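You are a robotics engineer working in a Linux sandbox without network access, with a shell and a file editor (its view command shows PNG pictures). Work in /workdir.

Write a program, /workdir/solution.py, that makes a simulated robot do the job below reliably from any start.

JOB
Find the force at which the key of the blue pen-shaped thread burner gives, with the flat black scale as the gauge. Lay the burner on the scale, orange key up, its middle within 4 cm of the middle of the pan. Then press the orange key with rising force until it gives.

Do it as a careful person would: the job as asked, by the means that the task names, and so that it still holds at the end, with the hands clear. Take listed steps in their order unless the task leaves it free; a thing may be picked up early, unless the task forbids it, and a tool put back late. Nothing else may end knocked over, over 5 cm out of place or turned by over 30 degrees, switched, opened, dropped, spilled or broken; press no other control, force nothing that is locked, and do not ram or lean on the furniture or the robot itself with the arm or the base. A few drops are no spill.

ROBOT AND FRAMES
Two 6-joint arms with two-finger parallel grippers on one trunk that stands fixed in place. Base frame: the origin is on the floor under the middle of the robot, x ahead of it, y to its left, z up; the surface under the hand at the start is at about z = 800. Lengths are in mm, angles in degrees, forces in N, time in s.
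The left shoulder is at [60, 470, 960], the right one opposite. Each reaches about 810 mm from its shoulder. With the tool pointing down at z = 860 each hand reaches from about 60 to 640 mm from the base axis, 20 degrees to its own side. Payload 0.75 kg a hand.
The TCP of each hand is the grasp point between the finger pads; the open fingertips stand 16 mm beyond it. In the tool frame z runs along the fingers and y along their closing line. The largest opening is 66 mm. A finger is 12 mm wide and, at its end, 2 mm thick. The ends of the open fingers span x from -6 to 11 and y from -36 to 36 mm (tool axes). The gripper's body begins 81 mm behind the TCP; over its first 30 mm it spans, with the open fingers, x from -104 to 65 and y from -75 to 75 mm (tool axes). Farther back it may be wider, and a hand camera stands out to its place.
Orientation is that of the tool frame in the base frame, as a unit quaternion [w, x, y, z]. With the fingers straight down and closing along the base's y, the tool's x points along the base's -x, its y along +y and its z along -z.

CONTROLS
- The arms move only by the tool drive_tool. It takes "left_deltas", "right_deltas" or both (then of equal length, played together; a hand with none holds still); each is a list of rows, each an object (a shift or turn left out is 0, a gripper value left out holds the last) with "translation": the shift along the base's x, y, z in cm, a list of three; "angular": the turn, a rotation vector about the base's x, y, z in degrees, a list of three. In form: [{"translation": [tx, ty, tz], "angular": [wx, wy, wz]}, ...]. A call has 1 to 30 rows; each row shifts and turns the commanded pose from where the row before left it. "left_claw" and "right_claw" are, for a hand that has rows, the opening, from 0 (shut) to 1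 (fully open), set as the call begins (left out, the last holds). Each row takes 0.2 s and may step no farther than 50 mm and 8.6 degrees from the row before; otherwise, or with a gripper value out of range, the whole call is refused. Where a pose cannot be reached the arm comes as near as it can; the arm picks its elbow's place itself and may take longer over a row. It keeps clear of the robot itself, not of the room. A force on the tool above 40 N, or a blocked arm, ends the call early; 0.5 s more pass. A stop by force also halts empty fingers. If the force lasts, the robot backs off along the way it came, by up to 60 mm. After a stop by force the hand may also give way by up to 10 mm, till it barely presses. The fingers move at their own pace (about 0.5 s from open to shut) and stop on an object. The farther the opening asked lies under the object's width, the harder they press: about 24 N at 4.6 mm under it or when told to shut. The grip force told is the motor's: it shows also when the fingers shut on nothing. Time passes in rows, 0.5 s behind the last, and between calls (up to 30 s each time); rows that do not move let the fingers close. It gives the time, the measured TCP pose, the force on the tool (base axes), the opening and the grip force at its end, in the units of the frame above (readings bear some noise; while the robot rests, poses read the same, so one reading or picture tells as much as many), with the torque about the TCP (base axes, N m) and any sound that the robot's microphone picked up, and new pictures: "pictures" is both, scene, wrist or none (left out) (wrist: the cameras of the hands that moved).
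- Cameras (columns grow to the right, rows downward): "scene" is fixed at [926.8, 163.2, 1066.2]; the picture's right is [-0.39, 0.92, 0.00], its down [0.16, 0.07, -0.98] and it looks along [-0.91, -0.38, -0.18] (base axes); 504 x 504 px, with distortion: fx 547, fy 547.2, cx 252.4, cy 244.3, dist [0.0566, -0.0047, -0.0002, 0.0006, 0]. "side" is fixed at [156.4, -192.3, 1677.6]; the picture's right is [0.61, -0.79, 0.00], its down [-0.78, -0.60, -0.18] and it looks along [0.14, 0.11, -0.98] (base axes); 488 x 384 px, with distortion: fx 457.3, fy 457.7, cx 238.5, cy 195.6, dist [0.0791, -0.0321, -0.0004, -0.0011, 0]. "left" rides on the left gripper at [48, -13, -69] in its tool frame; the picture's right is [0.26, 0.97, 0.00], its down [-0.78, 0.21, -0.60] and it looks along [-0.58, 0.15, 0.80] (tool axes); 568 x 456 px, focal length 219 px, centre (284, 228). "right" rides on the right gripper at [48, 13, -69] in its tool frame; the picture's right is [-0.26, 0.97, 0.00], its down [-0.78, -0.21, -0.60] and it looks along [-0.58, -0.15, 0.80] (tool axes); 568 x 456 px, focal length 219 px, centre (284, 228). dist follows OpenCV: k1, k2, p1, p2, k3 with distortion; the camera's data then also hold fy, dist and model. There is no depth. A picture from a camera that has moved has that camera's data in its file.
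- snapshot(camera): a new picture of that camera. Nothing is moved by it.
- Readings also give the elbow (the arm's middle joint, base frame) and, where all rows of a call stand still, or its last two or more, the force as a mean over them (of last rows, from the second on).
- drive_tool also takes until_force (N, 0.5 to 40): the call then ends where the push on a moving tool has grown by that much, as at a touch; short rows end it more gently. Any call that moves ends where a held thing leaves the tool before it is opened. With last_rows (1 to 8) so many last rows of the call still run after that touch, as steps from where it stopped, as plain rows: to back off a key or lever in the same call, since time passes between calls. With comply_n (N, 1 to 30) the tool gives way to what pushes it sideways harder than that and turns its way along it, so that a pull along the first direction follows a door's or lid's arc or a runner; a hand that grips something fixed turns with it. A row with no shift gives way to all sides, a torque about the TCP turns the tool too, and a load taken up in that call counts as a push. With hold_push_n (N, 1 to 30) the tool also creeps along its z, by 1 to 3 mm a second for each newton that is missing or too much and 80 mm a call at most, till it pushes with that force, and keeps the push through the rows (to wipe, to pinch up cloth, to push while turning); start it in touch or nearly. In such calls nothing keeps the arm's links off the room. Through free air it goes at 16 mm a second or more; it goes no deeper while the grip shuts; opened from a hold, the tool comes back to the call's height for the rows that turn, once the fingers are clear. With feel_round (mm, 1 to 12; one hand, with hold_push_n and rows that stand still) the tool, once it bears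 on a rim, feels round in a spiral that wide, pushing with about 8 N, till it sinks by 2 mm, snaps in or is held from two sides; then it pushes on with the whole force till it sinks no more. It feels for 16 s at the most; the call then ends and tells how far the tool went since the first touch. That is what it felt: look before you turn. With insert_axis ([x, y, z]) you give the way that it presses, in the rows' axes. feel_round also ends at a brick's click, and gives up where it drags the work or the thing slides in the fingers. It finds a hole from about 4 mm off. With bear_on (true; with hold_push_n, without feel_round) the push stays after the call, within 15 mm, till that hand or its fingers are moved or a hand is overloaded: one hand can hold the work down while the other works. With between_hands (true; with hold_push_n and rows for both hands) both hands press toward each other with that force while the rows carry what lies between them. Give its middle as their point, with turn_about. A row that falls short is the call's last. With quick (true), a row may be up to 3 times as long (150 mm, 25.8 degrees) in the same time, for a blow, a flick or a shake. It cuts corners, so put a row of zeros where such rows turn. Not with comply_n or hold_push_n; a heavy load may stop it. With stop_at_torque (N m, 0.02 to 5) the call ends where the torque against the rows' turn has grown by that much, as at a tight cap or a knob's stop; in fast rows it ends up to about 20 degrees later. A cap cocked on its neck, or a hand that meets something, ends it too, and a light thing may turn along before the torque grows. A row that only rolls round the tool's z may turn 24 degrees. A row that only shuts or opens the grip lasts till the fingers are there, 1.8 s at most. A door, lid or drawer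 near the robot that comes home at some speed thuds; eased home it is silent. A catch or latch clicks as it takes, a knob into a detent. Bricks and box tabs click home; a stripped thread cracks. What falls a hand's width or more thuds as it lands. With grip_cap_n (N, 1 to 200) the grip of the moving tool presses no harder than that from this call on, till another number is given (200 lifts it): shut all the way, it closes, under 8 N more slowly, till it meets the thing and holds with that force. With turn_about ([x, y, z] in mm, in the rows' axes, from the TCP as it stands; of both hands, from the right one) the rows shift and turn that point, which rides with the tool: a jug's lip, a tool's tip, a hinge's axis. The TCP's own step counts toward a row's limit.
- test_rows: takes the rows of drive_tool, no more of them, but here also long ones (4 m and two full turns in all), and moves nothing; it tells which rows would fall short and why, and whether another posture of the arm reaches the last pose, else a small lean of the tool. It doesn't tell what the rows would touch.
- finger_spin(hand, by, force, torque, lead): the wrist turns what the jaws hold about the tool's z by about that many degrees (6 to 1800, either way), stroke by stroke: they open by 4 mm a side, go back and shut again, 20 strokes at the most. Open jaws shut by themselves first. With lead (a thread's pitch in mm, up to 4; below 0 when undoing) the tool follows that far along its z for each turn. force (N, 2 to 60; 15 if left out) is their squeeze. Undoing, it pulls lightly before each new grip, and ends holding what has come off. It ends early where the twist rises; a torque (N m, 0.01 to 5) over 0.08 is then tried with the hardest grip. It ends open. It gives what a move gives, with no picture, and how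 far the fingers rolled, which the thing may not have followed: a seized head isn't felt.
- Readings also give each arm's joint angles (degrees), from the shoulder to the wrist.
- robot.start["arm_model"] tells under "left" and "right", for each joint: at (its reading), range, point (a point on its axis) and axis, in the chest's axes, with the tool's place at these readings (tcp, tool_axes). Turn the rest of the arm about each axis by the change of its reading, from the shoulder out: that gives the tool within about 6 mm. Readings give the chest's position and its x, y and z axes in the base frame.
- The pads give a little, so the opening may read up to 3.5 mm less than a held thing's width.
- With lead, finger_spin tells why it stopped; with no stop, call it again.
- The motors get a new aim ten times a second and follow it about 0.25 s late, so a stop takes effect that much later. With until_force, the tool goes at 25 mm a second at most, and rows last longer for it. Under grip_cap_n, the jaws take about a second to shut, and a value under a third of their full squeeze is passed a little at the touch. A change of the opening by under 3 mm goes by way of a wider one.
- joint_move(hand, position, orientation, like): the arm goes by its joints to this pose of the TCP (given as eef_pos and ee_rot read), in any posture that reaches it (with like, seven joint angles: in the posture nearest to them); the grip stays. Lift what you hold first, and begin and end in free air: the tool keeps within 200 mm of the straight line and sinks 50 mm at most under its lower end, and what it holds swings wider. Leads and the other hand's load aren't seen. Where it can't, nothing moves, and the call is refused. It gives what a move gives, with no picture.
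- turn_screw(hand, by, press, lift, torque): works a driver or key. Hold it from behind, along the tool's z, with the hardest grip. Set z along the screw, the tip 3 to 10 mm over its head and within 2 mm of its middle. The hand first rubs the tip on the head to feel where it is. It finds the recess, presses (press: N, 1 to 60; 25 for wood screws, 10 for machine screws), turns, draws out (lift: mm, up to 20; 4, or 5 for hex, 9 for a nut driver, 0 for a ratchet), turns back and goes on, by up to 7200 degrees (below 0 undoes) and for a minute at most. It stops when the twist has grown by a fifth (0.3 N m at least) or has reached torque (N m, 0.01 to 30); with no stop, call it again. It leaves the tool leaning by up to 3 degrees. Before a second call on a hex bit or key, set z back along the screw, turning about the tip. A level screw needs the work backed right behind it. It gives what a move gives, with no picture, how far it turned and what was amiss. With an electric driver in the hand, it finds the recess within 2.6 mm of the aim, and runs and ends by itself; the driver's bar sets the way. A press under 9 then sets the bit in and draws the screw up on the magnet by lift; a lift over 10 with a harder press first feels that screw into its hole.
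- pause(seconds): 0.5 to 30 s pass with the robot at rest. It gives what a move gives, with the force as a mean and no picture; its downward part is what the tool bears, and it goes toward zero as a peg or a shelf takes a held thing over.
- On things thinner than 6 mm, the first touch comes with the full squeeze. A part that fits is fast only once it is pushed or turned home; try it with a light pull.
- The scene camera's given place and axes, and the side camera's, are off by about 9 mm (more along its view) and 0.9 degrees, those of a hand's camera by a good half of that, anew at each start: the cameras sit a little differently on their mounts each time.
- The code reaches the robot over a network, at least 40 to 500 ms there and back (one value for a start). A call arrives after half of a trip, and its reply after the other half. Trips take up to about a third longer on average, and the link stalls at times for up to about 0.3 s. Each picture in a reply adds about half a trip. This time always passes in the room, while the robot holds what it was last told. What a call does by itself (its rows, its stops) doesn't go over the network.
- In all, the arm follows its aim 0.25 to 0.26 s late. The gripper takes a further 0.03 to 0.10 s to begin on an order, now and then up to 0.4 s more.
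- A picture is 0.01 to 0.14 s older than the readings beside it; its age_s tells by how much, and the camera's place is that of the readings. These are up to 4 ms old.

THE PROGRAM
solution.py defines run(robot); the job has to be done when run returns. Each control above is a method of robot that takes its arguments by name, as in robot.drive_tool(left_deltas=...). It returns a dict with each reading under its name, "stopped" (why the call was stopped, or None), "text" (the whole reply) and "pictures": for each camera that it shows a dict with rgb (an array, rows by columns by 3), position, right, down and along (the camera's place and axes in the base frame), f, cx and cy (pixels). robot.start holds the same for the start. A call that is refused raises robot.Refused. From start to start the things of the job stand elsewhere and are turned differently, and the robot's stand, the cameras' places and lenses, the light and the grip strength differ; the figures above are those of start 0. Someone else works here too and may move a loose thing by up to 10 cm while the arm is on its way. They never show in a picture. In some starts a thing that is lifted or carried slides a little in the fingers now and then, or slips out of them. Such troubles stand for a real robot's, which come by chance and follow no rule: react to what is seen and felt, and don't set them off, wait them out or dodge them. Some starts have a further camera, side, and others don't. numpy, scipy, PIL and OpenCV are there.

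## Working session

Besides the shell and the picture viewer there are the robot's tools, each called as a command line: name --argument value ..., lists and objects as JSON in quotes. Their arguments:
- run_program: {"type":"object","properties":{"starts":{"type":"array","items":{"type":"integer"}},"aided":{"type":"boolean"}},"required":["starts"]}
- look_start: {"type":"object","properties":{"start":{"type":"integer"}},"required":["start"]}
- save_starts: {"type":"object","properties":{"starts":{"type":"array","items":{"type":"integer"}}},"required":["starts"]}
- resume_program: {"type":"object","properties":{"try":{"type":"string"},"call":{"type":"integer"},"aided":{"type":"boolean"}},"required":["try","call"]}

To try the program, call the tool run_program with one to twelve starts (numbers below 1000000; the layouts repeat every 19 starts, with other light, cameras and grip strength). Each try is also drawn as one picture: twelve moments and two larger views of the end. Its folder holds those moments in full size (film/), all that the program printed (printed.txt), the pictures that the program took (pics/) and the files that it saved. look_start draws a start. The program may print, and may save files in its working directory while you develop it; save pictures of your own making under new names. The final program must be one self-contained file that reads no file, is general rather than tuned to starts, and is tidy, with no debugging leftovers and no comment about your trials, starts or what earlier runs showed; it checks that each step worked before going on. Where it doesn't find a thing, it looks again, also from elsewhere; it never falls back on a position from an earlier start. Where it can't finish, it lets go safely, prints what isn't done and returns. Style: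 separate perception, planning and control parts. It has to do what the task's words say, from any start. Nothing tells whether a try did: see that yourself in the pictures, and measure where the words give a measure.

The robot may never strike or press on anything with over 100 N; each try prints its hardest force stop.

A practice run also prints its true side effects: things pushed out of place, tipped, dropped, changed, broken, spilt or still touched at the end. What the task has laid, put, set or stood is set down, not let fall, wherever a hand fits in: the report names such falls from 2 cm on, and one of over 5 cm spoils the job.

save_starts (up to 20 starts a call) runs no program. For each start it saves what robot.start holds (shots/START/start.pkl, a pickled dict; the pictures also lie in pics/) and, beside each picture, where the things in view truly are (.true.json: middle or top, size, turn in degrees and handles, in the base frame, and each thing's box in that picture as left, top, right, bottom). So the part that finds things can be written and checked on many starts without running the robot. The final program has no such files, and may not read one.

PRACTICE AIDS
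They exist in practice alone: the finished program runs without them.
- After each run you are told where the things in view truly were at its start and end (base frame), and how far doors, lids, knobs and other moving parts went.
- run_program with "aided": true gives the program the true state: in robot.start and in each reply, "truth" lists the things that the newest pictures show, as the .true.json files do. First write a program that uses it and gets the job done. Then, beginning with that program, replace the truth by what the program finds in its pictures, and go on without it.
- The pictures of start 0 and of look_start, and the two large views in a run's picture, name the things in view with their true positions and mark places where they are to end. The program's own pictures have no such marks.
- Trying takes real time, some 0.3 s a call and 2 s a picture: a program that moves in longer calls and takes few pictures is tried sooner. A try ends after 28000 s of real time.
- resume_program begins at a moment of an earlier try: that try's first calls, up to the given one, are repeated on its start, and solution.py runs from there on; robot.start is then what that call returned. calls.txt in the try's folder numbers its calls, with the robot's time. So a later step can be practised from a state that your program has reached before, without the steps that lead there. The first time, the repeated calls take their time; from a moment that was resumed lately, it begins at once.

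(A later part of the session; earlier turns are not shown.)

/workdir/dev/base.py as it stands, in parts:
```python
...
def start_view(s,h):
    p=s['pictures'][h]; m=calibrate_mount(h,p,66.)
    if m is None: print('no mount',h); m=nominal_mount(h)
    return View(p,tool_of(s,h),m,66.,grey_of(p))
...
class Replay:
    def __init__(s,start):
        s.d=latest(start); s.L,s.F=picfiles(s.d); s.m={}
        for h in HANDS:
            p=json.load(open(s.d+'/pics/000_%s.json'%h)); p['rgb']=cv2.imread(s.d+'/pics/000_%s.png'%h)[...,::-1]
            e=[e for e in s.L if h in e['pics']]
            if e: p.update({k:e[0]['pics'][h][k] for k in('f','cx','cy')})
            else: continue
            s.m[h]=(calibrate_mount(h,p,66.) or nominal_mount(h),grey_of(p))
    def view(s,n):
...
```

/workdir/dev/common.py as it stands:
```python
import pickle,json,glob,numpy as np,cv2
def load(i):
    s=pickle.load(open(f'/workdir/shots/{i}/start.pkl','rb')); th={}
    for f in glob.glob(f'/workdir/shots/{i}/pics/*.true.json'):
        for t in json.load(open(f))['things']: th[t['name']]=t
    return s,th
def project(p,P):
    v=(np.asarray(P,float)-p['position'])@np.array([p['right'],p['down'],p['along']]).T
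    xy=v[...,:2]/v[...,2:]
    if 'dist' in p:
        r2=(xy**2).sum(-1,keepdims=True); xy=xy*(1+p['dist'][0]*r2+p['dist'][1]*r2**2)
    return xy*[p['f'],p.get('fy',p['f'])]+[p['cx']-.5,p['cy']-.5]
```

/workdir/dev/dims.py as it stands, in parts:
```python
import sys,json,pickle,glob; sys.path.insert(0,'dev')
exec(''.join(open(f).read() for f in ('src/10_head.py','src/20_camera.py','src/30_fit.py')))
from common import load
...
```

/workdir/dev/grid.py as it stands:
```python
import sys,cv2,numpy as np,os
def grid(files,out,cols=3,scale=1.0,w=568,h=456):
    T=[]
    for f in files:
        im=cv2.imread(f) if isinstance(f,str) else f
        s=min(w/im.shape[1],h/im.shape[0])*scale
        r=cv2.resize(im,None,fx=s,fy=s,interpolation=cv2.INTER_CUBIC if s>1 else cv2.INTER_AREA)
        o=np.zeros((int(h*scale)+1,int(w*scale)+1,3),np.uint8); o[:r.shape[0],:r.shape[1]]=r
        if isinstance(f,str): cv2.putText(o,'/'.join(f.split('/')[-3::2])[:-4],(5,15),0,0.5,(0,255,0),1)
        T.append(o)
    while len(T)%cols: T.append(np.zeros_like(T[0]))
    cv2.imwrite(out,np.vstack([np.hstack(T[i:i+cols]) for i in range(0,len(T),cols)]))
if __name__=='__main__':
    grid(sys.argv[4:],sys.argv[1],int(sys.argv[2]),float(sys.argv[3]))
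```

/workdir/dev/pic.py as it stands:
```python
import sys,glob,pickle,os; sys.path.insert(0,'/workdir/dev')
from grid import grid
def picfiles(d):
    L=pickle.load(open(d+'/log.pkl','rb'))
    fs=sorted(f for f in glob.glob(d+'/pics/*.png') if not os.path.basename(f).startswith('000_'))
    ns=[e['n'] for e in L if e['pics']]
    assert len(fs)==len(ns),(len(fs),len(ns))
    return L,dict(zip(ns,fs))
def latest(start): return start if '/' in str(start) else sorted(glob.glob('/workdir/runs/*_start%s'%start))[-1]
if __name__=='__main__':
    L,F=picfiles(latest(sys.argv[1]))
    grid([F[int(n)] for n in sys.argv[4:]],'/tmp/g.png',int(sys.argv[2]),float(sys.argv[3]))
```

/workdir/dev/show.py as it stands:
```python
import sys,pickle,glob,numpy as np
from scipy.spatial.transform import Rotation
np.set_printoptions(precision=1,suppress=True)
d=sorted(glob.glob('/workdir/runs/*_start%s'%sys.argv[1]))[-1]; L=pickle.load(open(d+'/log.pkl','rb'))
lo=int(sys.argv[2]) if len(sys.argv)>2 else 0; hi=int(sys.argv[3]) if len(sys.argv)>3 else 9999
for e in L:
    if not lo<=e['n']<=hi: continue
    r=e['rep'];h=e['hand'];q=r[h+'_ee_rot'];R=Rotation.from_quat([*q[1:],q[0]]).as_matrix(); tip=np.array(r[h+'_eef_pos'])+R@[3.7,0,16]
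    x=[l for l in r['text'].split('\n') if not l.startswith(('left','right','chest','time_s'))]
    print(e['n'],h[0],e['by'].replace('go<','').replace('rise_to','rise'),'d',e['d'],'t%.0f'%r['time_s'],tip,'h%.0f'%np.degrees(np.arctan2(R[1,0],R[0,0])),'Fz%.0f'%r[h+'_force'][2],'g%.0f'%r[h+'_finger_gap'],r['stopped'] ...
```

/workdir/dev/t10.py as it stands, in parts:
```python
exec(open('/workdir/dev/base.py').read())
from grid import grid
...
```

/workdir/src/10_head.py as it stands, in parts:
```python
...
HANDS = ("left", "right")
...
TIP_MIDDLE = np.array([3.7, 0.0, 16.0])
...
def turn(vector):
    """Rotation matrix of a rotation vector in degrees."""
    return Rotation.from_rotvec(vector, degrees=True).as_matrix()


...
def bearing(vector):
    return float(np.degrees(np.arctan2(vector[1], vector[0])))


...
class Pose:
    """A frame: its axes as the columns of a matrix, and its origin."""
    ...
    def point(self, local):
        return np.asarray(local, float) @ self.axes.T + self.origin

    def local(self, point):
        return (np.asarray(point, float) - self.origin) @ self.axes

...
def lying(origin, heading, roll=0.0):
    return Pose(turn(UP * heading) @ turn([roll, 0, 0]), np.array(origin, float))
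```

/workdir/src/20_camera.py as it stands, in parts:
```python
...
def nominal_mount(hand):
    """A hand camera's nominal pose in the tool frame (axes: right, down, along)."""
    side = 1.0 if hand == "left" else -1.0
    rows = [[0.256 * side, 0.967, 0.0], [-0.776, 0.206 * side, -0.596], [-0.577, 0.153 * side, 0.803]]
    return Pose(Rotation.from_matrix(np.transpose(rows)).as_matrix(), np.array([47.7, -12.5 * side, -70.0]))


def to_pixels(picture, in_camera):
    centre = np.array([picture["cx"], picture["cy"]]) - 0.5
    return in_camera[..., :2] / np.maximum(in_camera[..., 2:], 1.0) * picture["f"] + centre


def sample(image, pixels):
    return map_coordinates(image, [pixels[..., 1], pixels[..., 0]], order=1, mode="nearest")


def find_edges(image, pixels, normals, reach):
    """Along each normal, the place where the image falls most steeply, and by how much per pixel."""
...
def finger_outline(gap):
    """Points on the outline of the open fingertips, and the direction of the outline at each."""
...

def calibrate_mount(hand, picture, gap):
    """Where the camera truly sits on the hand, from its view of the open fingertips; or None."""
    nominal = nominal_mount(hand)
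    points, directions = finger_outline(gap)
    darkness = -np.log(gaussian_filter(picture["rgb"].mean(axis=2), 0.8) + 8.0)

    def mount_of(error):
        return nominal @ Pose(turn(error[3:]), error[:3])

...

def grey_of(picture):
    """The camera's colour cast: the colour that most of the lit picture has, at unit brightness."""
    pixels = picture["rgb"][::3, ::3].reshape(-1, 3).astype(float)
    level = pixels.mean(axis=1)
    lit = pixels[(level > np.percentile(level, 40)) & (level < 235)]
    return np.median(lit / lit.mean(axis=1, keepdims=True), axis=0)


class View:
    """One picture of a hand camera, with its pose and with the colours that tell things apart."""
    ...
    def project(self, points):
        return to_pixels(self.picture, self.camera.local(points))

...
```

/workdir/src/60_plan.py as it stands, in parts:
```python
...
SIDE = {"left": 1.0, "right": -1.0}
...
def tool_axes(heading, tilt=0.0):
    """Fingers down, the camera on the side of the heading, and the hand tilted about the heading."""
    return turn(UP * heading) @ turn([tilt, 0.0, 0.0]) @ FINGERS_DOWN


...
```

View /tmp/g.png

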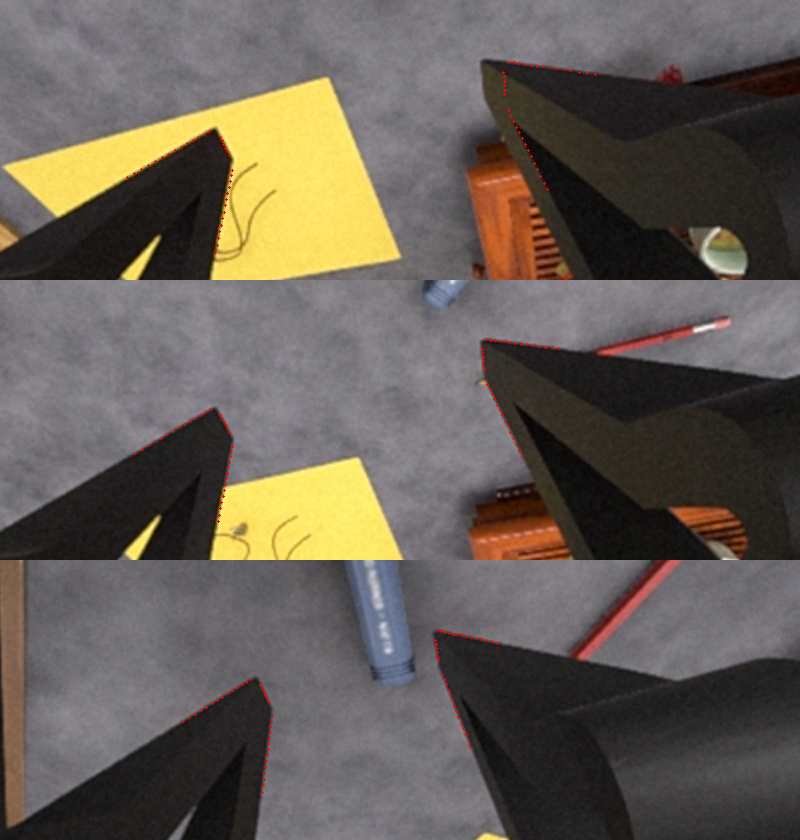

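```bash
cd /workdir && python - <<'E'
f='src/20_camera.py'; s=open(f).read()
a=s.index('def calibrate_mount'); b=s.index('def grey_of')
s=s[:a]+'''def finger_normals(picture, mount, gap):
    """The pixels of the fingertips' outline as a camera on this mount sees it, and the outward normals."""
    points, directions = finger_outline(gap)
    pixels = to_pixels(picture, mount.local(points))
    along = to_pixels(picture, mount.local(points + directions)) - pixels
    normals = np.column_stack([-along[:, 1], along[:, 0]])
    return pixels, normals / np.linalg.norm(normals, axis=1, keepdims=True)


def likely_mount_shifts(picture, light, nominal, gap):
    """A few distinct shifts of the camera at which the fingertips' outline has dark within and light without."""
    across = np.arange(-13.0, 13.1, 1.25)
    shifts = np.array(list(itertools.product(across, across, np.arange(-24.0, 24.1, 3.0))))
    pixels = to_pixels(picture, nominal.local(finger_outline(gap)[0])[None] - shifts[:, None])
    normals = finger_normals(picture, nominal, gap)[1]
    contrast = np.log(sample(light, pixels + 3.0 * normals) / sample(light, pixels - 3.0 * normals))
    score = np.clip(contrast, -0.3, 0.4).mean(axis=1)
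    for _ in range(3):
        best = shifts[np.argmax(score)]
        score[np.linalg.norm(shifts - best, axis=1) < 5.0] = -1.0
        yield best


def refine_mount(picture, light, nominal, gap, shift):
    """Fits the camera's mount to the fingertips' edges; returns the share met of the worse finger, and the mount."""
    points, error = finger_outline(gap)[0], np.r_[shift, 0.0, 0.0, 0.0]
    spread = np.array([4.0, 4.0, 8.0, 0.4, 0.4, 0.4])

    def mount_of(trial):
        return nominal @ Pose(turn(trial[3:]), trial[:3])

    for reach in (5.0, 3.0, 2.0):
        pixels, normals = finger_normals(picture, mount_of(error), gap)
        edges, fall = find_edges(-light, pixels, normals, reach)
        weight = np.clip(fall / 5.0, 0.0, 1.0)

        def misses(trial):
            return ((to_pixels(picture, mount_of(trial).local(points)) - edges) * normals).sum(axis=1)

        error = least_squares(lambda trial: np.r_[weight * misses(trial) / 0.3, trial / spread],
                              error, loss="soft_l1").x
    return float(((np.abs(misses(error)) < 1.0) & (fall > 1.5)).reshape(2, -1).mean(axis=1).min()), mount_of(error)


def calibrate_mount(hand, picture, gap):
    """Where the camera truly sits on the hand, from its view of the open fingertips: how sure, and the mount."""
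    nominal, light = nominal_mount(hand), gaussian_filter(picture["rgb"].mean(axis=2), 0.8) + 8.0
    return max((refine_mount(picture, light, nominal, gap, shift)
                for shift in likely_mount_shifts(picture, light, nominal, gap)), key=lambda fit: fit[0])


'''+s[b:]
open(f,'w').write(s)
s=open('dev/base.py').read()
s=s.replace("m=calibrate_mount(h,p,66.)\n","m=calibrate_mount(h,p,66.)[1]\n").replace("(calibrate_mount(h,p,66.) or nominal_mount(h),","(calibrate_mount(h,p,66.)[1],")
open('dev/base.py','w').write(s)
E
cat > dev/a10.py <<'E'
from base import *
from multiprocessing import Pool
def one(d):
    out=[]
    try: L,F=picfiles(d)
    except Exception as e: return out
    for h in HANDS:
        es=[e for e in L if h in e['pics'] and e['rep'][h+'_finger_gap']>40 and e['hand']==h][:7]
        if len(es)<3: continue
        p=dict(es[0]['pics'][h]); p['rgb']=cv2.imread(d+'/pics/000_%s.png'%h)[...,::-1]
        t=time.process_time(); r=[calibrate_mount(h,p,66.)]; t=time.process_time()-t
        for e in es:
            p=dict(e['pics'][h]); p['rgb']=cv2.imread(F[e['n']])[...,::-1]; r.append(calibrate_mount(h,p,e['rep'][h+'_finger_gap']))
        # where the fingertip middle is seen, in the camera frame
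        tips=np.array([m.local(TIP_MIDDLE) for a,m in r]); ref=np.median(tips,axis=0)
        out.append((d[-11:],h[0],[(round(a,2),round(float(np.linalg.norm(x-ref)),1)) for (a,m),x in zip(r,tips)],t))
    return out
if __name__=='__main__':
    ds=[d for d in sorted(glob.glob('/workdir/runs/*')) if d.split('/')[-1][:3] in('007','008','012','013')]
    with Pool(6) as P: res=sum(P.map(one,ds),[])
    allp=np.array([x for r in res for x in r[2]])
    for lo,hi in ((0,.5),(.5,.6),(.6,.7),(.7,.8),(.8,.9),(.9,.96),(.96,1.01)):
        m=(allp[:,0]>=lo)&(allp[:,0]<hi)
        if m.any(): print(lo,hi,m.sum(),np.percentile(allp[m,1],[50,90,100]))
    print('first pictures',sorted(r[2][0] for r in res)); print(np.mean([r[3] for r in res]))
    print('best of run',sorted(max(x[0] for x in r[2]) for r in res)[:8])
E
python dev/a10.py
```

```text
0 0.5 23 [ 6.2  9.  19.6]
0.5 0.6 29 [ 6.1 25.6 37.4]
0.6 0.7 18 [ 1.  18.2 33.9]
0.7 0.8 46 [ 1.  16.9 21.6]
0.8 0.9 37 [ 0.1  0.4 16.6]
0.9 0.96 23 [0.2 0.5 1.3]
0.96 1.01 223 [ 0.1  0.4 22.2]
first pictures [(0.82, 0.2), (0.85, 0.1), (0.85, 0.1), (0.88, 0.1), (0.88, 0.1), (0.88, 0.1), (0.91, 0.3), (0.94, 0.1), (0.94, 0.2), (0.94, 0.3), (0.94, 0.3), (0.94, 1.3), (0.97, 0.1), (0.97, 0.1), (0.97, 0.1), (0.97, 0.1), (0.97, 0.2), (0.97, 0.2), (0.97, 6.2), (0.97, 16.8), (1.0, 0.0), (1.0, 0.0), (1.0, 0.0), (1.0, 0.0), (1.0, 0.1), (1.0, 0.1), (1.0, 0.1), (1.0, 0.1), (1.0, 0.1), (1.0, 0.1), (1.0, 0.1), (1.0, 0.1), (1.0, 0.1), (1.0, 0.1), (1.0, 0.1), (1.0, 0.1), (1.0, 0.1), (1.0, 0.2), (1.0, 0.2), (1.0, 0.2), (1.0, 0.2), (1.0, 0.2), (1.0, 0.2), (1.0, 0.2), (1.0, 0.3), (1.0, 0.4), (1.0, 0.4), (1.0, 0.5), (1.0, 0.6), (1.0, 6.7), (1.0, 8.2), (1.0, 16.3), (1.0, 17.3), (1.0, 19.2), (1.0, 22.2)]
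0.14444042540000002
best of run [0.97, 0.97, 1.0, 1.0, 1.0, 1.0, 1.0, 1.0]
```

```bash
cd /workdir && python dev/show.py 73 | grep -n -m3 -A1 -B3 'measure<next_step' | cut -c1-260
```

```text
117-117 l come_over_key<measure d [  0.8   3.  -15. ] t218 [333.1  37.1 857.8] h-108 Fz6 g44  B [341.9  48.1 828.1] h-131 p1 r-3 S [263.1  50.7 813.2] h-0 p2 r-1 0.40=7
118-118 l come_over_key<measure d [-0.2 -0.4 -7.8] t220 [333.6  36.6 850.4] h-108 Fz7 g44  B [342.4  47.7 827.8] h-131 p1 r-3 S [263.1  50.7 813.2] h-0 p2 r-1 0.40=7
119-119 l come_over_key<measure d [-0.1 -0.4 -3.8] t221 [333.5  36.3 846.5] h-108 Fz6 g44  B [342.5  47.4 827.8] h-131 p1 r-4
120:120 l measure<next_step<_next_step d [0. 0. 0.] t224 [333.1  36.9 844.1] h-108 Fz5 g0  S [263.1  50.7 813.2] h-0 p2 r-1 0.40=7
121-121 l rise<free_hand d [ 0.   0.  34.9] t225 [330.2  41.4 856.1] h-109 Fz-8 g0 
--
127-127 l come_over_key<measure d [  0.3  -1.1 -16.8] t234 [332.8  35.1 866.7] h-108 Fz4 g44  B [341.4  48.  828.7] h-131 p1 r-4 S [263.1  50.7 813.2] h-0 p2 r-1 0.41=7
128-128 l come_over_key<measure d [ -0.1   1.4 -16. ] t236 [332.6  35.4 857.2] h-109 Fz6 g44  B [342.1  47.7 828.4] h-131 p1 r-3 S [263.1  50.7 813.2] h-0 p2 r-1 0.40=7
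129-129 l come_over_key<measure d [ 0.6  0.9 -9.9] t238 [332.2  36.  846.9] h-109 Fz6 g44  B [342.5  47.5 828.1] h-131 p1 r-4
130:130 l measure<next_step<_next_step d [0. 0. 0.] t241 [332.   36.9 844.3] h-109 Fz3 g0  S [263.1  50.7 813.2] h-0 p2 r-1 0.40=7
131-131 l rise<free_hand d [ 0.   0.  34.7] t242 [329.2  41.3 856.8] h-109 Fz-9 g0 
--
137-137 l come_over_key<measure d [  0.1   0.1 -18.5] t251 [332.   36.8 863.5] h-109 Fz4 g44  B [341.5  48.  828.5] h-131 p1 r-4 S [263.1  50.7 813.2] h-0 p2 r-1 0.40=7
138-138 l come_over_key<measure d [  0.7  -0.3 -13. ] t253 [332.6  35.2 856.5] h-109 Fz6 g44  B [341.8  47.9 828.4] h-131 p1 r-3 S [263.1  50.7 813.2] h-0 p2 r-1 0.41=7
139-139 l come_over_key<measure d [ 0.3  1.3 -9.2] t254 [332.5  35.7 846.7] h-109 Fz6 g44  B [342.5  47.4 828.1] h-131 p1 r-3
140:140 l measure<next_step<_next_step d [0. 0. 0.] t257 [331.9  36.5 844.8] h-109 Fz3 g0  S [263.1  50.7 813.2] h-0 p2 r-1 0.40=7
141-141 l rise<free_hand d [ 0.   0.  34.2] t259 [329.3  41.1 855.8] h-109 Fz-8 g0 Exception ignored on flushing sys.stdout:
BrokenPipeError: [Errno 32] Broken pipe
```

```bash
cd /workdir && sed -i 's/ref=np.median(tips,axis=0)/ag=np.array([a for a,m in r]); ref=np.median(tips[ag>=0.93],axis=0)/' dev/a10.py && cat >> dev/a10.py <<'E'
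    for r in res:
        if any(a>0.75 and e>1.5 for a,e in r[2]): print(r[:3])
E
python dev/a10.py | grep -v first; python dev/pic.py 73 2 1.2 118 120
```

```text
0 0.5 23 [ 9.7 18.2 28.4]
0.5 0.6 29 [ 9.2 30.3 37.4]
0.6 0.7 18 [ 0.6 20.2 33.5]
0.7 0.8 46 [ 8.1 19.2 22. ]
0.8 0.9 37 [ 0.1  0.4 22. ]
0.9 0.96 23 [0.1 0.4 0.7]
0.96 1.01 223 [0.1 0.2 0.6]
0.16521188719999996
best of run [0.97, 0.97, 1.0, 1.0, 1.0, 1.0, 1.0, 1.0]
('007_start19', 'l', [(1.0, 0.1), (1.0, 0.1), (0.62, 0.2), (0.71, 8.4), (0.74, 15.9), (0.71, 15.7), (0.79, 15.8), (0.65, 8.3)])
('008_start39', 'l', [(0.88, 0.2), (1.0, 0.0), (1.0, 0.0), (1.0, 0.1), (0.76, 1.2), (0.79, 0.9), (0.76, 9.1), (0.76, 9.2)])
('008_start43', 'l', [(1.0, 0.0), (0.82, 0.4), (0.79, 16.5), (0.79, 22.0), (0.82, 22.0), (0.82, 21.9), (0.71, 16.4)])
('008_start44', 'l', [(1.0, 0.0), (0.68, 0.2), (0.62, 19.3), (0.71, 19.3), (0.71, 19.1), (0.82, 19.4), (0.56, 19.1)])
('008_start46', 'l', [(1.0, 0.0), (0.71, 0.1), (0.68, 0.1), (0.79, 16.9), (0.79, 17.0), (0.82, 0.1)])
('012_start65', 'l', [(1.0, 0.0), (0.56, 17.3), (0.71, 17.1), (0.76, 17.5), (0.76, 17.4), (0.71, 17.4), (0.79, 0.1)])
('012_start67', 'l', [(1.0, 0.1), (0.88, 0.2), (0.76, 21.9), (0.82, 0.3), (0.79, 22.0), (0.79, 22.0), (1.0, 0.1)])
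('012_start68', 'l', [(1.0, 0.0), (0.65, 7.6), (0.76, 7.7), (0.65, 33.5), (0.59, 34.5), (0.53, 7.8), (0.59, 0.6), (0.59, 0.2)])
('013_start73', 'l', [(1.0, 0.0), (0.76, 0.5), (0.74, 0.4), (0.68, 8.3), (0.53, 0.2), (0.47, 9.0), (0.76, 0.5), (0.76, 8.8)])
('013_start74', 'l', [(1.0, 0.1), (0.82, 0.1), (0.59, 0.2), (0.91, 0.0), (1.0, 0.1), (0.79, 5.4), (0.79, 5.5), (0.76, 5.4)])
```

View /tmp/g.png

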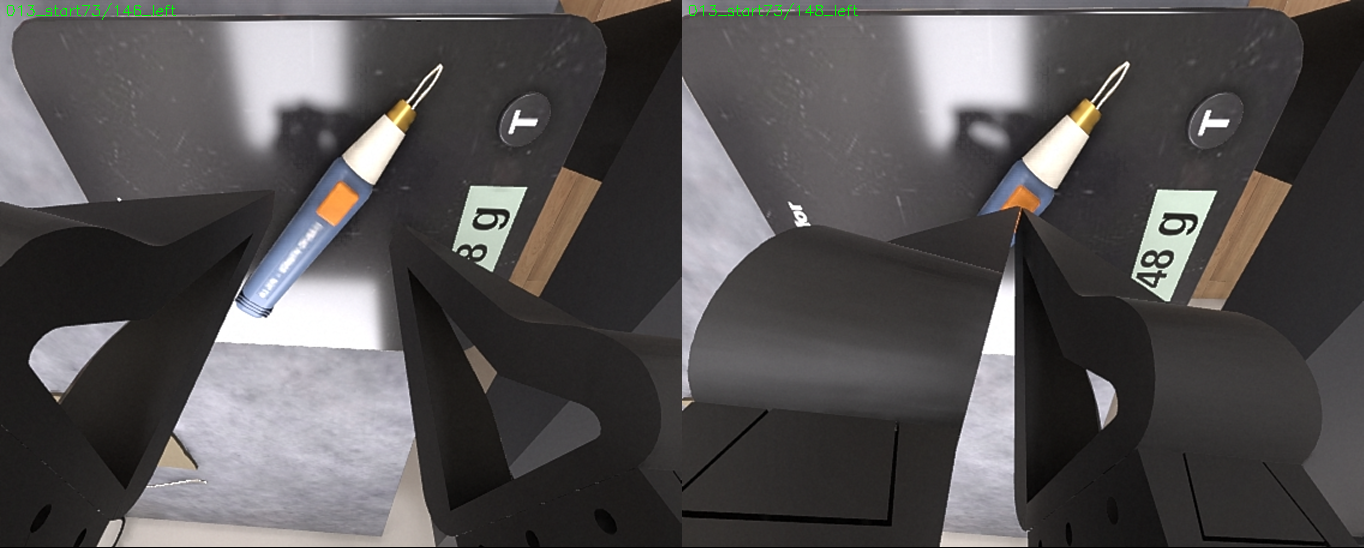

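```bash
cd /workdir && cat > dev/a11.py <<'E'
from base import *
fs=[]
for i in range(19):
    s,_=load(i); fs+=[(s['pictures'][h]['f'],s['pictures'][h]['cx'],s['pictures'][h]['cy'],*s['pictures'][h]['rgb'].shape[:2]) for h in HANDS]
print(np.min(fs,0),np.max(fs,0))
scale=lying([264,0,818],0)
text=np.array([[x,y,0] for x in (-9,0,9) for y in (-27,-15,0,15,27)],float)
def margin(hand,tip,ang,gap,f):
    hd=bearing(scale.origin-tip)+SIDE[hand]*ang
    ax=tool_axes(hd); tool=Pose(ax,tip-ax@TIP_MIDDLE)
    v=View(dict(rgb=np.zeros((456,568,3),np.uint8),f=f,cx=284,cy=228),tool,nominal_mount(hand),gap,np.ones(3))
    px=v.project(scale.point(text))
    d=distance_transform_edt(v.fingers<.5)
    return sample(d,px).min(), min(px.min(),(568-px[:,0]).min())
for dx,dy in ((60,0),(65,-20),(65,20),(80,0),(80,25),(80,-25),(100,0),(100,35),(100,-35),(120,0),(135,0),(145,0)):
    tip=np.array([264+dx,dy,840.])
    print(dx,dy,end=': ')
    for ang in range(45,95,5):
        a=margin('left',tip,ang,0,219); b=margin('left',tip+[0,0,8],ang,44,219); c=margin('left',tip,ang,0,240)
        print('%d:%3.0f/%3.0f/%3.0f'%(ang,a[0],b[0],c[1]),end=' ')
    print()
E
python dev/a11.py
```

```text
[219.4 284.  228.  456.  568. ] [219.4 284.  228.  456.  568. ]
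60 0: 45: 71/ 50/  3 50: 62/ 42/ 20 55: 53/ 33/ 37 60: 43/ 24/ 55 65: 35/ 15/ 72 70: 26/  7/ 89 75: 17/  0/106 80:  9/  0/114 85:  1/  0/117 90:  0/  0/121 
65 -20: 45:102/ 78/ -2 50: 90/ 66/ 15 55: 77/ 54/ 33 60: 66/ 43/ 50 65: 54/ 32/ 68 70: 43/ 21/ 85 75: 32/ 10/102 80: 21/  0/113 85: 11/  0/116 90:  1/  0/119 
65 20: 45: 76/ 56/-16 50: 67/ 47/  7 55: 58/ 38/ 31 60: 49/ 30/ 51 65: 40/ 21/ 69 70: 32/ 13/ 76 75: 23/  5/ 80 80: 15/  0/ 85 85:  7/  0/ 91 90:  0/  0/ 97 
80 0: 45:112/ 87/-42 50: 99/ 74/-15 55: 86/ 62/ 11 60: 73/ 50/ 37 65: 61/ 38/ 58 70: 49/ 26/ 60 75: 37/ 15/ 64 80: 26/  5/ 69 85: 15/  0/ 76 90:  5/  0/ 84 
80 25: 45:108/ 85/-53 50: 96/ 73/-21 55: 85/ 61/ 10 60: 73/ 50/ 25 65: 61/ 39/ 29 70: 50/ 28/ 35 75: 39/ 18/ 42 80: 29/  8/ 50 85: 18/  0/ 59 90:  9/  0/ 70 
80 -25: 45:137/109/-37 50:121/ 93/-12 55:105/ 78/ 12 60: 90/ 64/ 36 65: 75/ 50/ 59 70: 61/ 36/ 71 75: 47/ 23/ 74 80: 34/ 11/ 78 85: 22/  0/ 83 90: 10/  0/ 90 
100 0: 45:157/127/-94 50:139/110/-55 55:121/ 93/-18 60:104/ 77/ -7 65: 88/ 61/ -2 70: 72/ 46/  6 75: 57/ 32/ 15 80: 43/ 18/ 25 85: 29/  6/ 37 90: 17/  0/ 49 
100 35: 45:158/129/-114 50:141/112/-66 55:124/ 96/-59 60:108/ 80/-50 65: 92/ 65/-39 70: 77/ 51/-26 75: 62/ 37/-12 80: 48/ 23/  2 85: 34/ 11/ 17 90: 22/  0/ 32 
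100 -35: 45:193/159/-92 50:170/137/-54 55:148/116/-19 60:127/ 96/  3 65:107/ 77/  7 70: 88/ 59/ 13 75: 71/ 42/ 21 80: 54/ 27/ 30 85: 38/ 12/ 41 90: 23/  0/ 52 
120 0: 45:209/173/-157 50:184/149/-101 55:160/126/-89 60:137/105/-78 65:116/ 85/-65 70: 96/ 66/-50 75: 77/ 49/-34 80: 60/ 32/-18 85: 43/ 16/ -1 90: 27/  2/ 15 
135 0: 45:242/210/-213 50:218/181/-172 55:191/153/-155 60:163/127/-135 65:138/104/-114 70:114/ 81/-93 75: 92/ 61/-71 80: 72/ 42/-50 85: 53/ 24/-29 90: 35/  8/ -8 
145 0: 45:254/224/-256 50:227/197/-227 55:203/172/-201 60:181/143/-175 65:153/116/-148 70:127/ 92/-122 75:103/ 69/-96 80: 80/ 48/-71 85: 60/ 29/-47 90: 41/ 11/-24 
```

```bash
cd /workdir && python dev/show.py 74 | grep -v come_over | grep -B7 -A9 'roll_burner<_next_step d \[ 0.  0. 14' | cut -c1-150 | sed 's/S \[.*//'; echo; python dev/show.py 74 78 92 | cut -c1-150 | sed 's/S \[.*//'
```

```text
52 l approach<pick_up d [  5.6  20.5 -39.2] t100 [336.8 174.6 871.1] h152 Fz6 g26  B [370.8 152.7 835. ] h152 p-0 r-2
53 l approach<pick_up d [  7.8   7.7 -12.1] t101 [343.3 182.5 858.9] h153 Fz6 g26  B [371.5 153.3 834.9] h152 p-0 r-3
54 l approach<pick_up d [ -4.7 -12.4 -25. ] t103 [340.5 171.6 834.7] h153 Fz6 g26  B [371.8 154.1 833.5] h153 p-0 r-2
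55 l approach<pick_up<roll_burner d [0. 0. 0.] t106 [339.8 171.6 833.1] h153 Fz4 g18 
56 l approach<pick_up d [-2.1 -2.6 -4.1] t107 [338.1 169.5 830.9] h153 Fz6 g18  B [372.  154.4 832.7] h153 p1 r-4
57 l approach<pick_up d [-0.2 -0.5 -2.1] t108 [338.3 167.8 829.1] h154 Fz7 g18  B [372.5 154.  832.3] h153 p1 r-4
58 l pick_up<roll_burner<_next_step d [-0.7 -1.3 -2.6] t110 [338.3 166.2 828.1] h154 Fz10 g12  H [-33.3   0.6  -9. ] h1 p-0 r-36 u21.2
59 l roll_burner<_next_step d [ 0.  0. 14.] t112 [334.1 167.5 828.6] h154 Fz-6 g12 
60 l roll_burner<_next_step d [ 1.6 -6.4  9.6] t114 [336.7 169.4 832.6] h153 Fz-7 g12  H [-32.9   1.   -6.6] h0 p-2 r-35 u27.3
61 l roll_burner<_next_step d [-1.2 -8.5  3.4] t116 [341.  165.3 846.5] h153 Fz-0 g12  H [-32.4   1.8  -5.3] h-1 p-4 r-38 u41.6
62 l roll_burner<_next_step d [ -5.2  -4.  -12.7] t117 [338.8 164.5 836. ] h152 Fz1 g12  H [-32.4   1.1  -6.5] h-1 p-4 r-34 u28.6 
63 l set_down<roll_burner<_next_step d [ 0.   0.  -5.6] t119 [338.8 164.9 831.3] h153 Fz4 g12  H [-32.7   0.5  -8. ] h-0 p-3 r-32 u23.1 
64 l set_down<roll_burner<_next_step d [ 0.  0. -2.] t120 [338.8 164.7 830.3] h153 Fz4 g12  H [-32.6   0.3  -8.6] h0 p-2 r-32 u22.1 
65 l set_down<roll_burner<_next_step d [ 0.  0. -2.] t121 [339.2 163.9 829.2] h153 Fz6 g12  H [-32.7   0.2  -8.9] h0 p-2 r-32 u20.9 
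66 l set_down<roll_burner<_next_step d [ 0.  0. -2.] t123 [339.3 163.8 826.4] h153 Fz6 g12  H [-32.6   0.1  -8.8] h0 p-1 r-32 u18.2 
67 l set_down<roll_burner<_next_step d [ 0.  0. -2.] t124 [339.4 163.6 824.8] h153 Fz4 g12  H [-32.5  -0.   -9.4] h1 p-0 r-32 u16.5 
68 l set_down<roll_burner<_next_step d [ 0.  0. -2.] t126 [339.6 163.2 823.6] h153 Fz5 g12  H [-32.3  -0.3 -10. ] h1 p1 r-33 u15.2 

78 l let_free_hand d [0. 0. 0.] t143 [345.9 152.3 889.6] h152 Fz-2 g44 
79 l look<let_free_hand d [0. 0. 0.] t144 [345.8 152.4 889.7] h152 Fz-2 g44  found B [373.5 135.3 839.1] h152 p6 r-90 
80 l travel<pick_up d [-4.9  0.  -4.7] t146 [340.9 152.3 884.8] h152 Fz-1 g26  B [372.7 135.6 839.7] h153 p7 r-92 
81 l approach<pick_up d [-10.9 -19.5 -18.6] t148 [334.3 139.8 880.6] h153 Fz-1 g26  B [369.4 136.8 827.3] h154 p5 r-94
82 l approach<pick_up d [ -4.    0.2 -25.6] t150 [331.3 139.5 858. ] h154 Fz6 g26  B [370.1 137.5 825.5] h154 p3 r-94
83 l approach<pick_up d [  5.8  14.8 -31.1] t152 [333.7 151.  827.5] h153 Fz5 g26  B [371.4 139.4 824.6] h152 p1 r-92
84 l approach<pick_up d [ 5.   6.  -2.8] t153 [339.7 157.8 821.5] h152 Fz5 g26  B [373.1 139.6 824.5] h152 p1 r-93
85 l approach<pick_up<roll_burner d [0. 0. 0.] t155 [339.2 159.2 820.8] h152 Fz2 g18 
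86 l approach<pick_up d [2.4 0.2 0.1] t156 [340.4 160.2 820.9] h152 Fz3 g18  B [373.  139.9 824.7] h152 p1 r-94
87 l pick_up<roll_burner<next_step d [ 0.7  1.3 -2.6] t158 [342.5 159.9 820.8] h151 Fz5 g12  H [-34.9   1.3  -8. ] h-1 p-2 r-64 u21.3
88 l roll_burner<next_step<_next_step d [ 0.  0. 14.] t160 [341.4 163.4 822.3] h151 Fz-6 g12 
89 l roll_burner<next_step d [3.7 1.4 8.4] t161 [342.9 159.6 827.2] h152 Fz-3 g12  H [-34.4   1.2  -6.1] h-0 p-4 r-63 u29.7
90 l roll_burner<next_step d [2.4 5.5 1.4] t163 [341.8 159.4 831.4] h152 Fz-3 g12  H [-34.2   1.6  -4.8] h-1 p-7 r-64 u34.0
91 l roll_burner<next_step d [ 3.3  5.2 -5.1] t165 [345.9 156.9 840.9] h152 Fz3 g12  H [-33.3   1.7  -5. ] h-1 p-6 r-64 u43.3 
92 l set_down<roll_burner<next_step d [  0.   0. -10.] t166 [344.9 156.6 831.8] h152 Fz6 g12  H [-33.3   1.6  -5. ] h-1 p-6 r-63 u34.0 
```

```bash
cd /workdir && python dev/show.py 71 132 176 | cut -c1-150 | sed 's/S \[.*//'
```

```text
132 l carry<move_burner d [-9.1 29.6 -8. ] t248 [376.4  79.4 842.1] h152 Fz-4 g18  H [17.  -0.4 -8.6] h0 p1 r179 u36.0 
133 l set_down<move_burner<next_step d [  0.   0. -10.] t250 [376.6  79.  838.3] h152 Fz-1 g18  H [17.  -0.5 -8.7] h0 p1 r180 u32.6 
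134 l set_down<move_burner<next_step d [ 0.   0.  -9.6] t251 [377.3  78.8 834.6] h152 Fz1 g18  H [17.  -0.4 -8.6] h0 p1 r179 u29.5 
135 l set_down<move_burner<next_step d [ 0.   0.  -6.5] t253 [377.6  78.5 831.5] h152 Fz4 g18  H [17.  -0.4 -8.6] h0 p1 r178 u26.6 
136 l set_down<move_burner<next_step d [ 0.   0.  -3.6] t254 [377.9  78.3 830.1] h152 Fz4 g18  H [17.  -0.4 -8.6] h0 p1 r177 u25.3 
137 l set_down<move_burner<next_step d [ 0.   0.  -2.3] t256 [378.1  78.  829.4] h152 Fz5 g18  H [17.  -0.4 -8.6] h0 p1 r179 u25.0 
138 l set_down<move_burner<next_step d [ 0.  0. -2.] t257 [378.   78.2 828.3] h152 Fz5 g18  H [17.  -0.4 -8.6] h0 p1 r179 u23.9 
139 l set_down<move_burner<next_step d [ 0.  0. -2.] t258 [377.9  78.2 826.9] h152 Fz4 g18  H [17.  -0.3 -8.6] h0 p1 r178 u22.5 
140 l set_down<move_burner<next_step d [ 0.  0. -2.] t260 [378.5  77.6 825.1] h152 Fz4 g18  H [17.  -0.5 -8.3] h1 p1 r178 u21.5 
141 l set_down<move_burner<next_step d [ 0.  0. -2.] t261 [378.6  77.5 824. ] h152 Fz5 g18  H [17.  -0.4 -8.4] h0 p1 r178 u20.0 
142 l set_down<move_burner<next_step d [ 0.  0. -2.] t263 [378.5  77.5 823.5] h152 Fz8 g18  H [17.  -0.4 -8.3] h1 p1 r178 u19.9 
143 l set_down<move_burner<next_step d [ 0.  0. -2.] t264 [378.8  77.3 823.1] h152 Fz8 g18  H [17.  -0.3 -8.1] h1 p1 r178 u19.1 
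144 l let_move_burner<next_step d [0. 0. 0.] t266 [379.1  77.2 820.5] h152 Fz8 g44 
145 l rise<let_go d [ 0.   0.  58.5] t267 [374.7  83.1 853.2] h152 Fz-9 g44 
146 l rise<let_go d [ 4.4 -5.9 25.8] t268 [380.5  75.8 882.1] h152 Fz-8 g44 
147 l look<let_move_burner d [0. 0. 0.] t270 [381.2  75.4 883.6] h152 Fz-8 g44  B [364.1  82.3 833.8] h152 p4 r-177 
148 l travel<pick_up d [-49.8  23.9   1.4] t271 [333.5  98.3 888.6] h152 Fz-1 g26  B [363.7  85.1 830.7] h153 p2 r-175 
149 l approach<pick_up d [-12.7 -15.6 -34.3] t274 [322.7  91.2 869.5] h153 Fz-1 g26  B [360.7  86.5 831.3] h155 p6 r-174
150 l approach<pick_up d [ -0.9  -2.1 -10.3] t275 [322.   87.7 858.9] h155 Fz-1 g26  B [360.4  85.5 832.1] h156 p6 r-172
151 l approach<pick_up d [  5.1  13.  -23.7] t277 [327.4  96.7 839.9] h156 Fz5 g26  B [362.2  86.1 830.8] h156 p5 r-173
152 l approach<pick_up d [ 1.3  4.9 -6.7] t278 [327.9 101.8 829.7] h156 Fz4 g26  B [362.6  85.8 830.8] h156 p5 r-168
153 l pick_up<roll_burner<next_step d [ 0.6  1.4 -2.6] t281 [329.3 103.7 827.8] h155 Fz4 g0  H [-34.5  -0.5 -14.4] h-2 p4 r-138 u18.0
154 l rise<free_hand d [-12.1 -27.   51.2] t282 [318.   80.7 876.3] h156 Fz-1 g0 
155 l let_free_hand d [0. 0. 0.] t284 [318.   80.1 877.8] h156 Fz-1 g26 
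156 l look<let_free_hand d [0. 0. 0.] t285 [317.9  79.9 877.8] h156 Fz-1 g26  found B [364.1  83.  829.2] h147 p4 r-94 
157 l travel<pick_up d [18.1 29.8  9.4] t287 [330.9 101.3 871.6] h147 Fz-1 g26  B [368.5  82.  829.7] h145 p2 r-176
158 l let_free_hand d [0. 0. 0.] t290 [330.7 101.8 871.3] h147 Fz-2 g44 
159 l look<let_free_hand d [0. 0. 0.] t291 [330.7 101.9 871.4] h147 Fz-4 g44  found B [366.1  81.8 836.4] h146 p6 r-91 
160 l rise<travel d [ 0.   0.  12.6] t293 [329.1 104.7 878.8] h147 Fz-9 g44 
161 l travel<pick_up d [ 6.5 -2.3  6.2] t294 [336.7 101.  892.2] h146 Fz-8 g26  B [365.   80.8 839.3] h145 p8 r-89 
162 l approach<pick_up d [-14.3 -17.4 -25.6] t296 [329.7  89.8 878.8] h145 Fz-0 g26  B [391.3  84.  809.1] h143 p1 r-87
163 l let_free_hand d [0. 0. 0.] t298 [329.8  89.4 879.1] h145 Fz-1 g26 
164 l look<let_free_hand d [0. 0. 0.] t299 [329.7  89.3 879.1] h145 Fz-1 g26  found B [364.4  83.9 829.8] h147 p4 r-94 
165 l travel<pick_up d [ 8.4 21.4  8. ] t302 [331.4 103.5 873.5] h147 Fz-2 g26  B [366.   81.9 837.1] h146 p6 r-93 
166 l approach<pick_up d [ -8.1 -19.  -10.2] t305 [330.   93.4 876.9] h145 Fz-1 g26  B [385.5  84.  813.7] h144 p1 r-97
167 l let_free_hand d [0. 0. 0.] t307 [330.   93.  877.3] h145 Fz-1 g26 
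168 l look<let_free_hand d [0. 0. 0.] t308 [330.   92.8 877.4] h145 Fz-0 g26  found B [364.4  83.9 830.2] h147 p5 r-93 
169 l travel<pick_up d [ 8.  17.9  9.7] t310 [330.9 102.4 872.6] h147 Fz-2 g26  B [366.   81.9 836. ] h146 p6 r-91 
170 l approach<pick_up d [ -7.8 -17.8 -10.7] t313 [329.5  92.7 875.8] h145 Fz-2 g26  B [364.7  84.2 829.9] h147 p4 r-93
171 l approach<pick_up d [ -3.1  -0.1 -18.9] t315 [328.2  90.3 861.1] h147 Fz5 g26  B [365.9  84.4 828.4] h147 p3 r-95
172 l approach<pick_up d [  7.1  14.9 -31.3] t316 [332.2 104.3 829.9] h146 Fz5 g26  B [368.   85.7 827.5] h146 p3 r-94
173 l approach<pick_up d [ 5.2  2.3 -1.6] t318 [336.5 106.7 826.4] h147 Fz4 g26  B [368.7  85.5 827.5] h146 p2 r-95
174 l approach<pick_up<roll_burner d [0. 0. 0.] t319 [337.6 107.1 826. ] h146 Fz2 g18 
175 l approach<pick_up d [ 1.7  1.  -1.4] t321 [339.  108.3 825.3] h146 Fz4 g18  B [369.7  85.4 827.3] h146 p2 r-97
176 l pick_up<roll_burner<next_step d [ 0.8  1.2 -2.6] t323 [340.9 108.1 825. ] h146 Fz9 g12  H [-34.2  -0.  -12. ] h1 p2 r-65 u20.0
```

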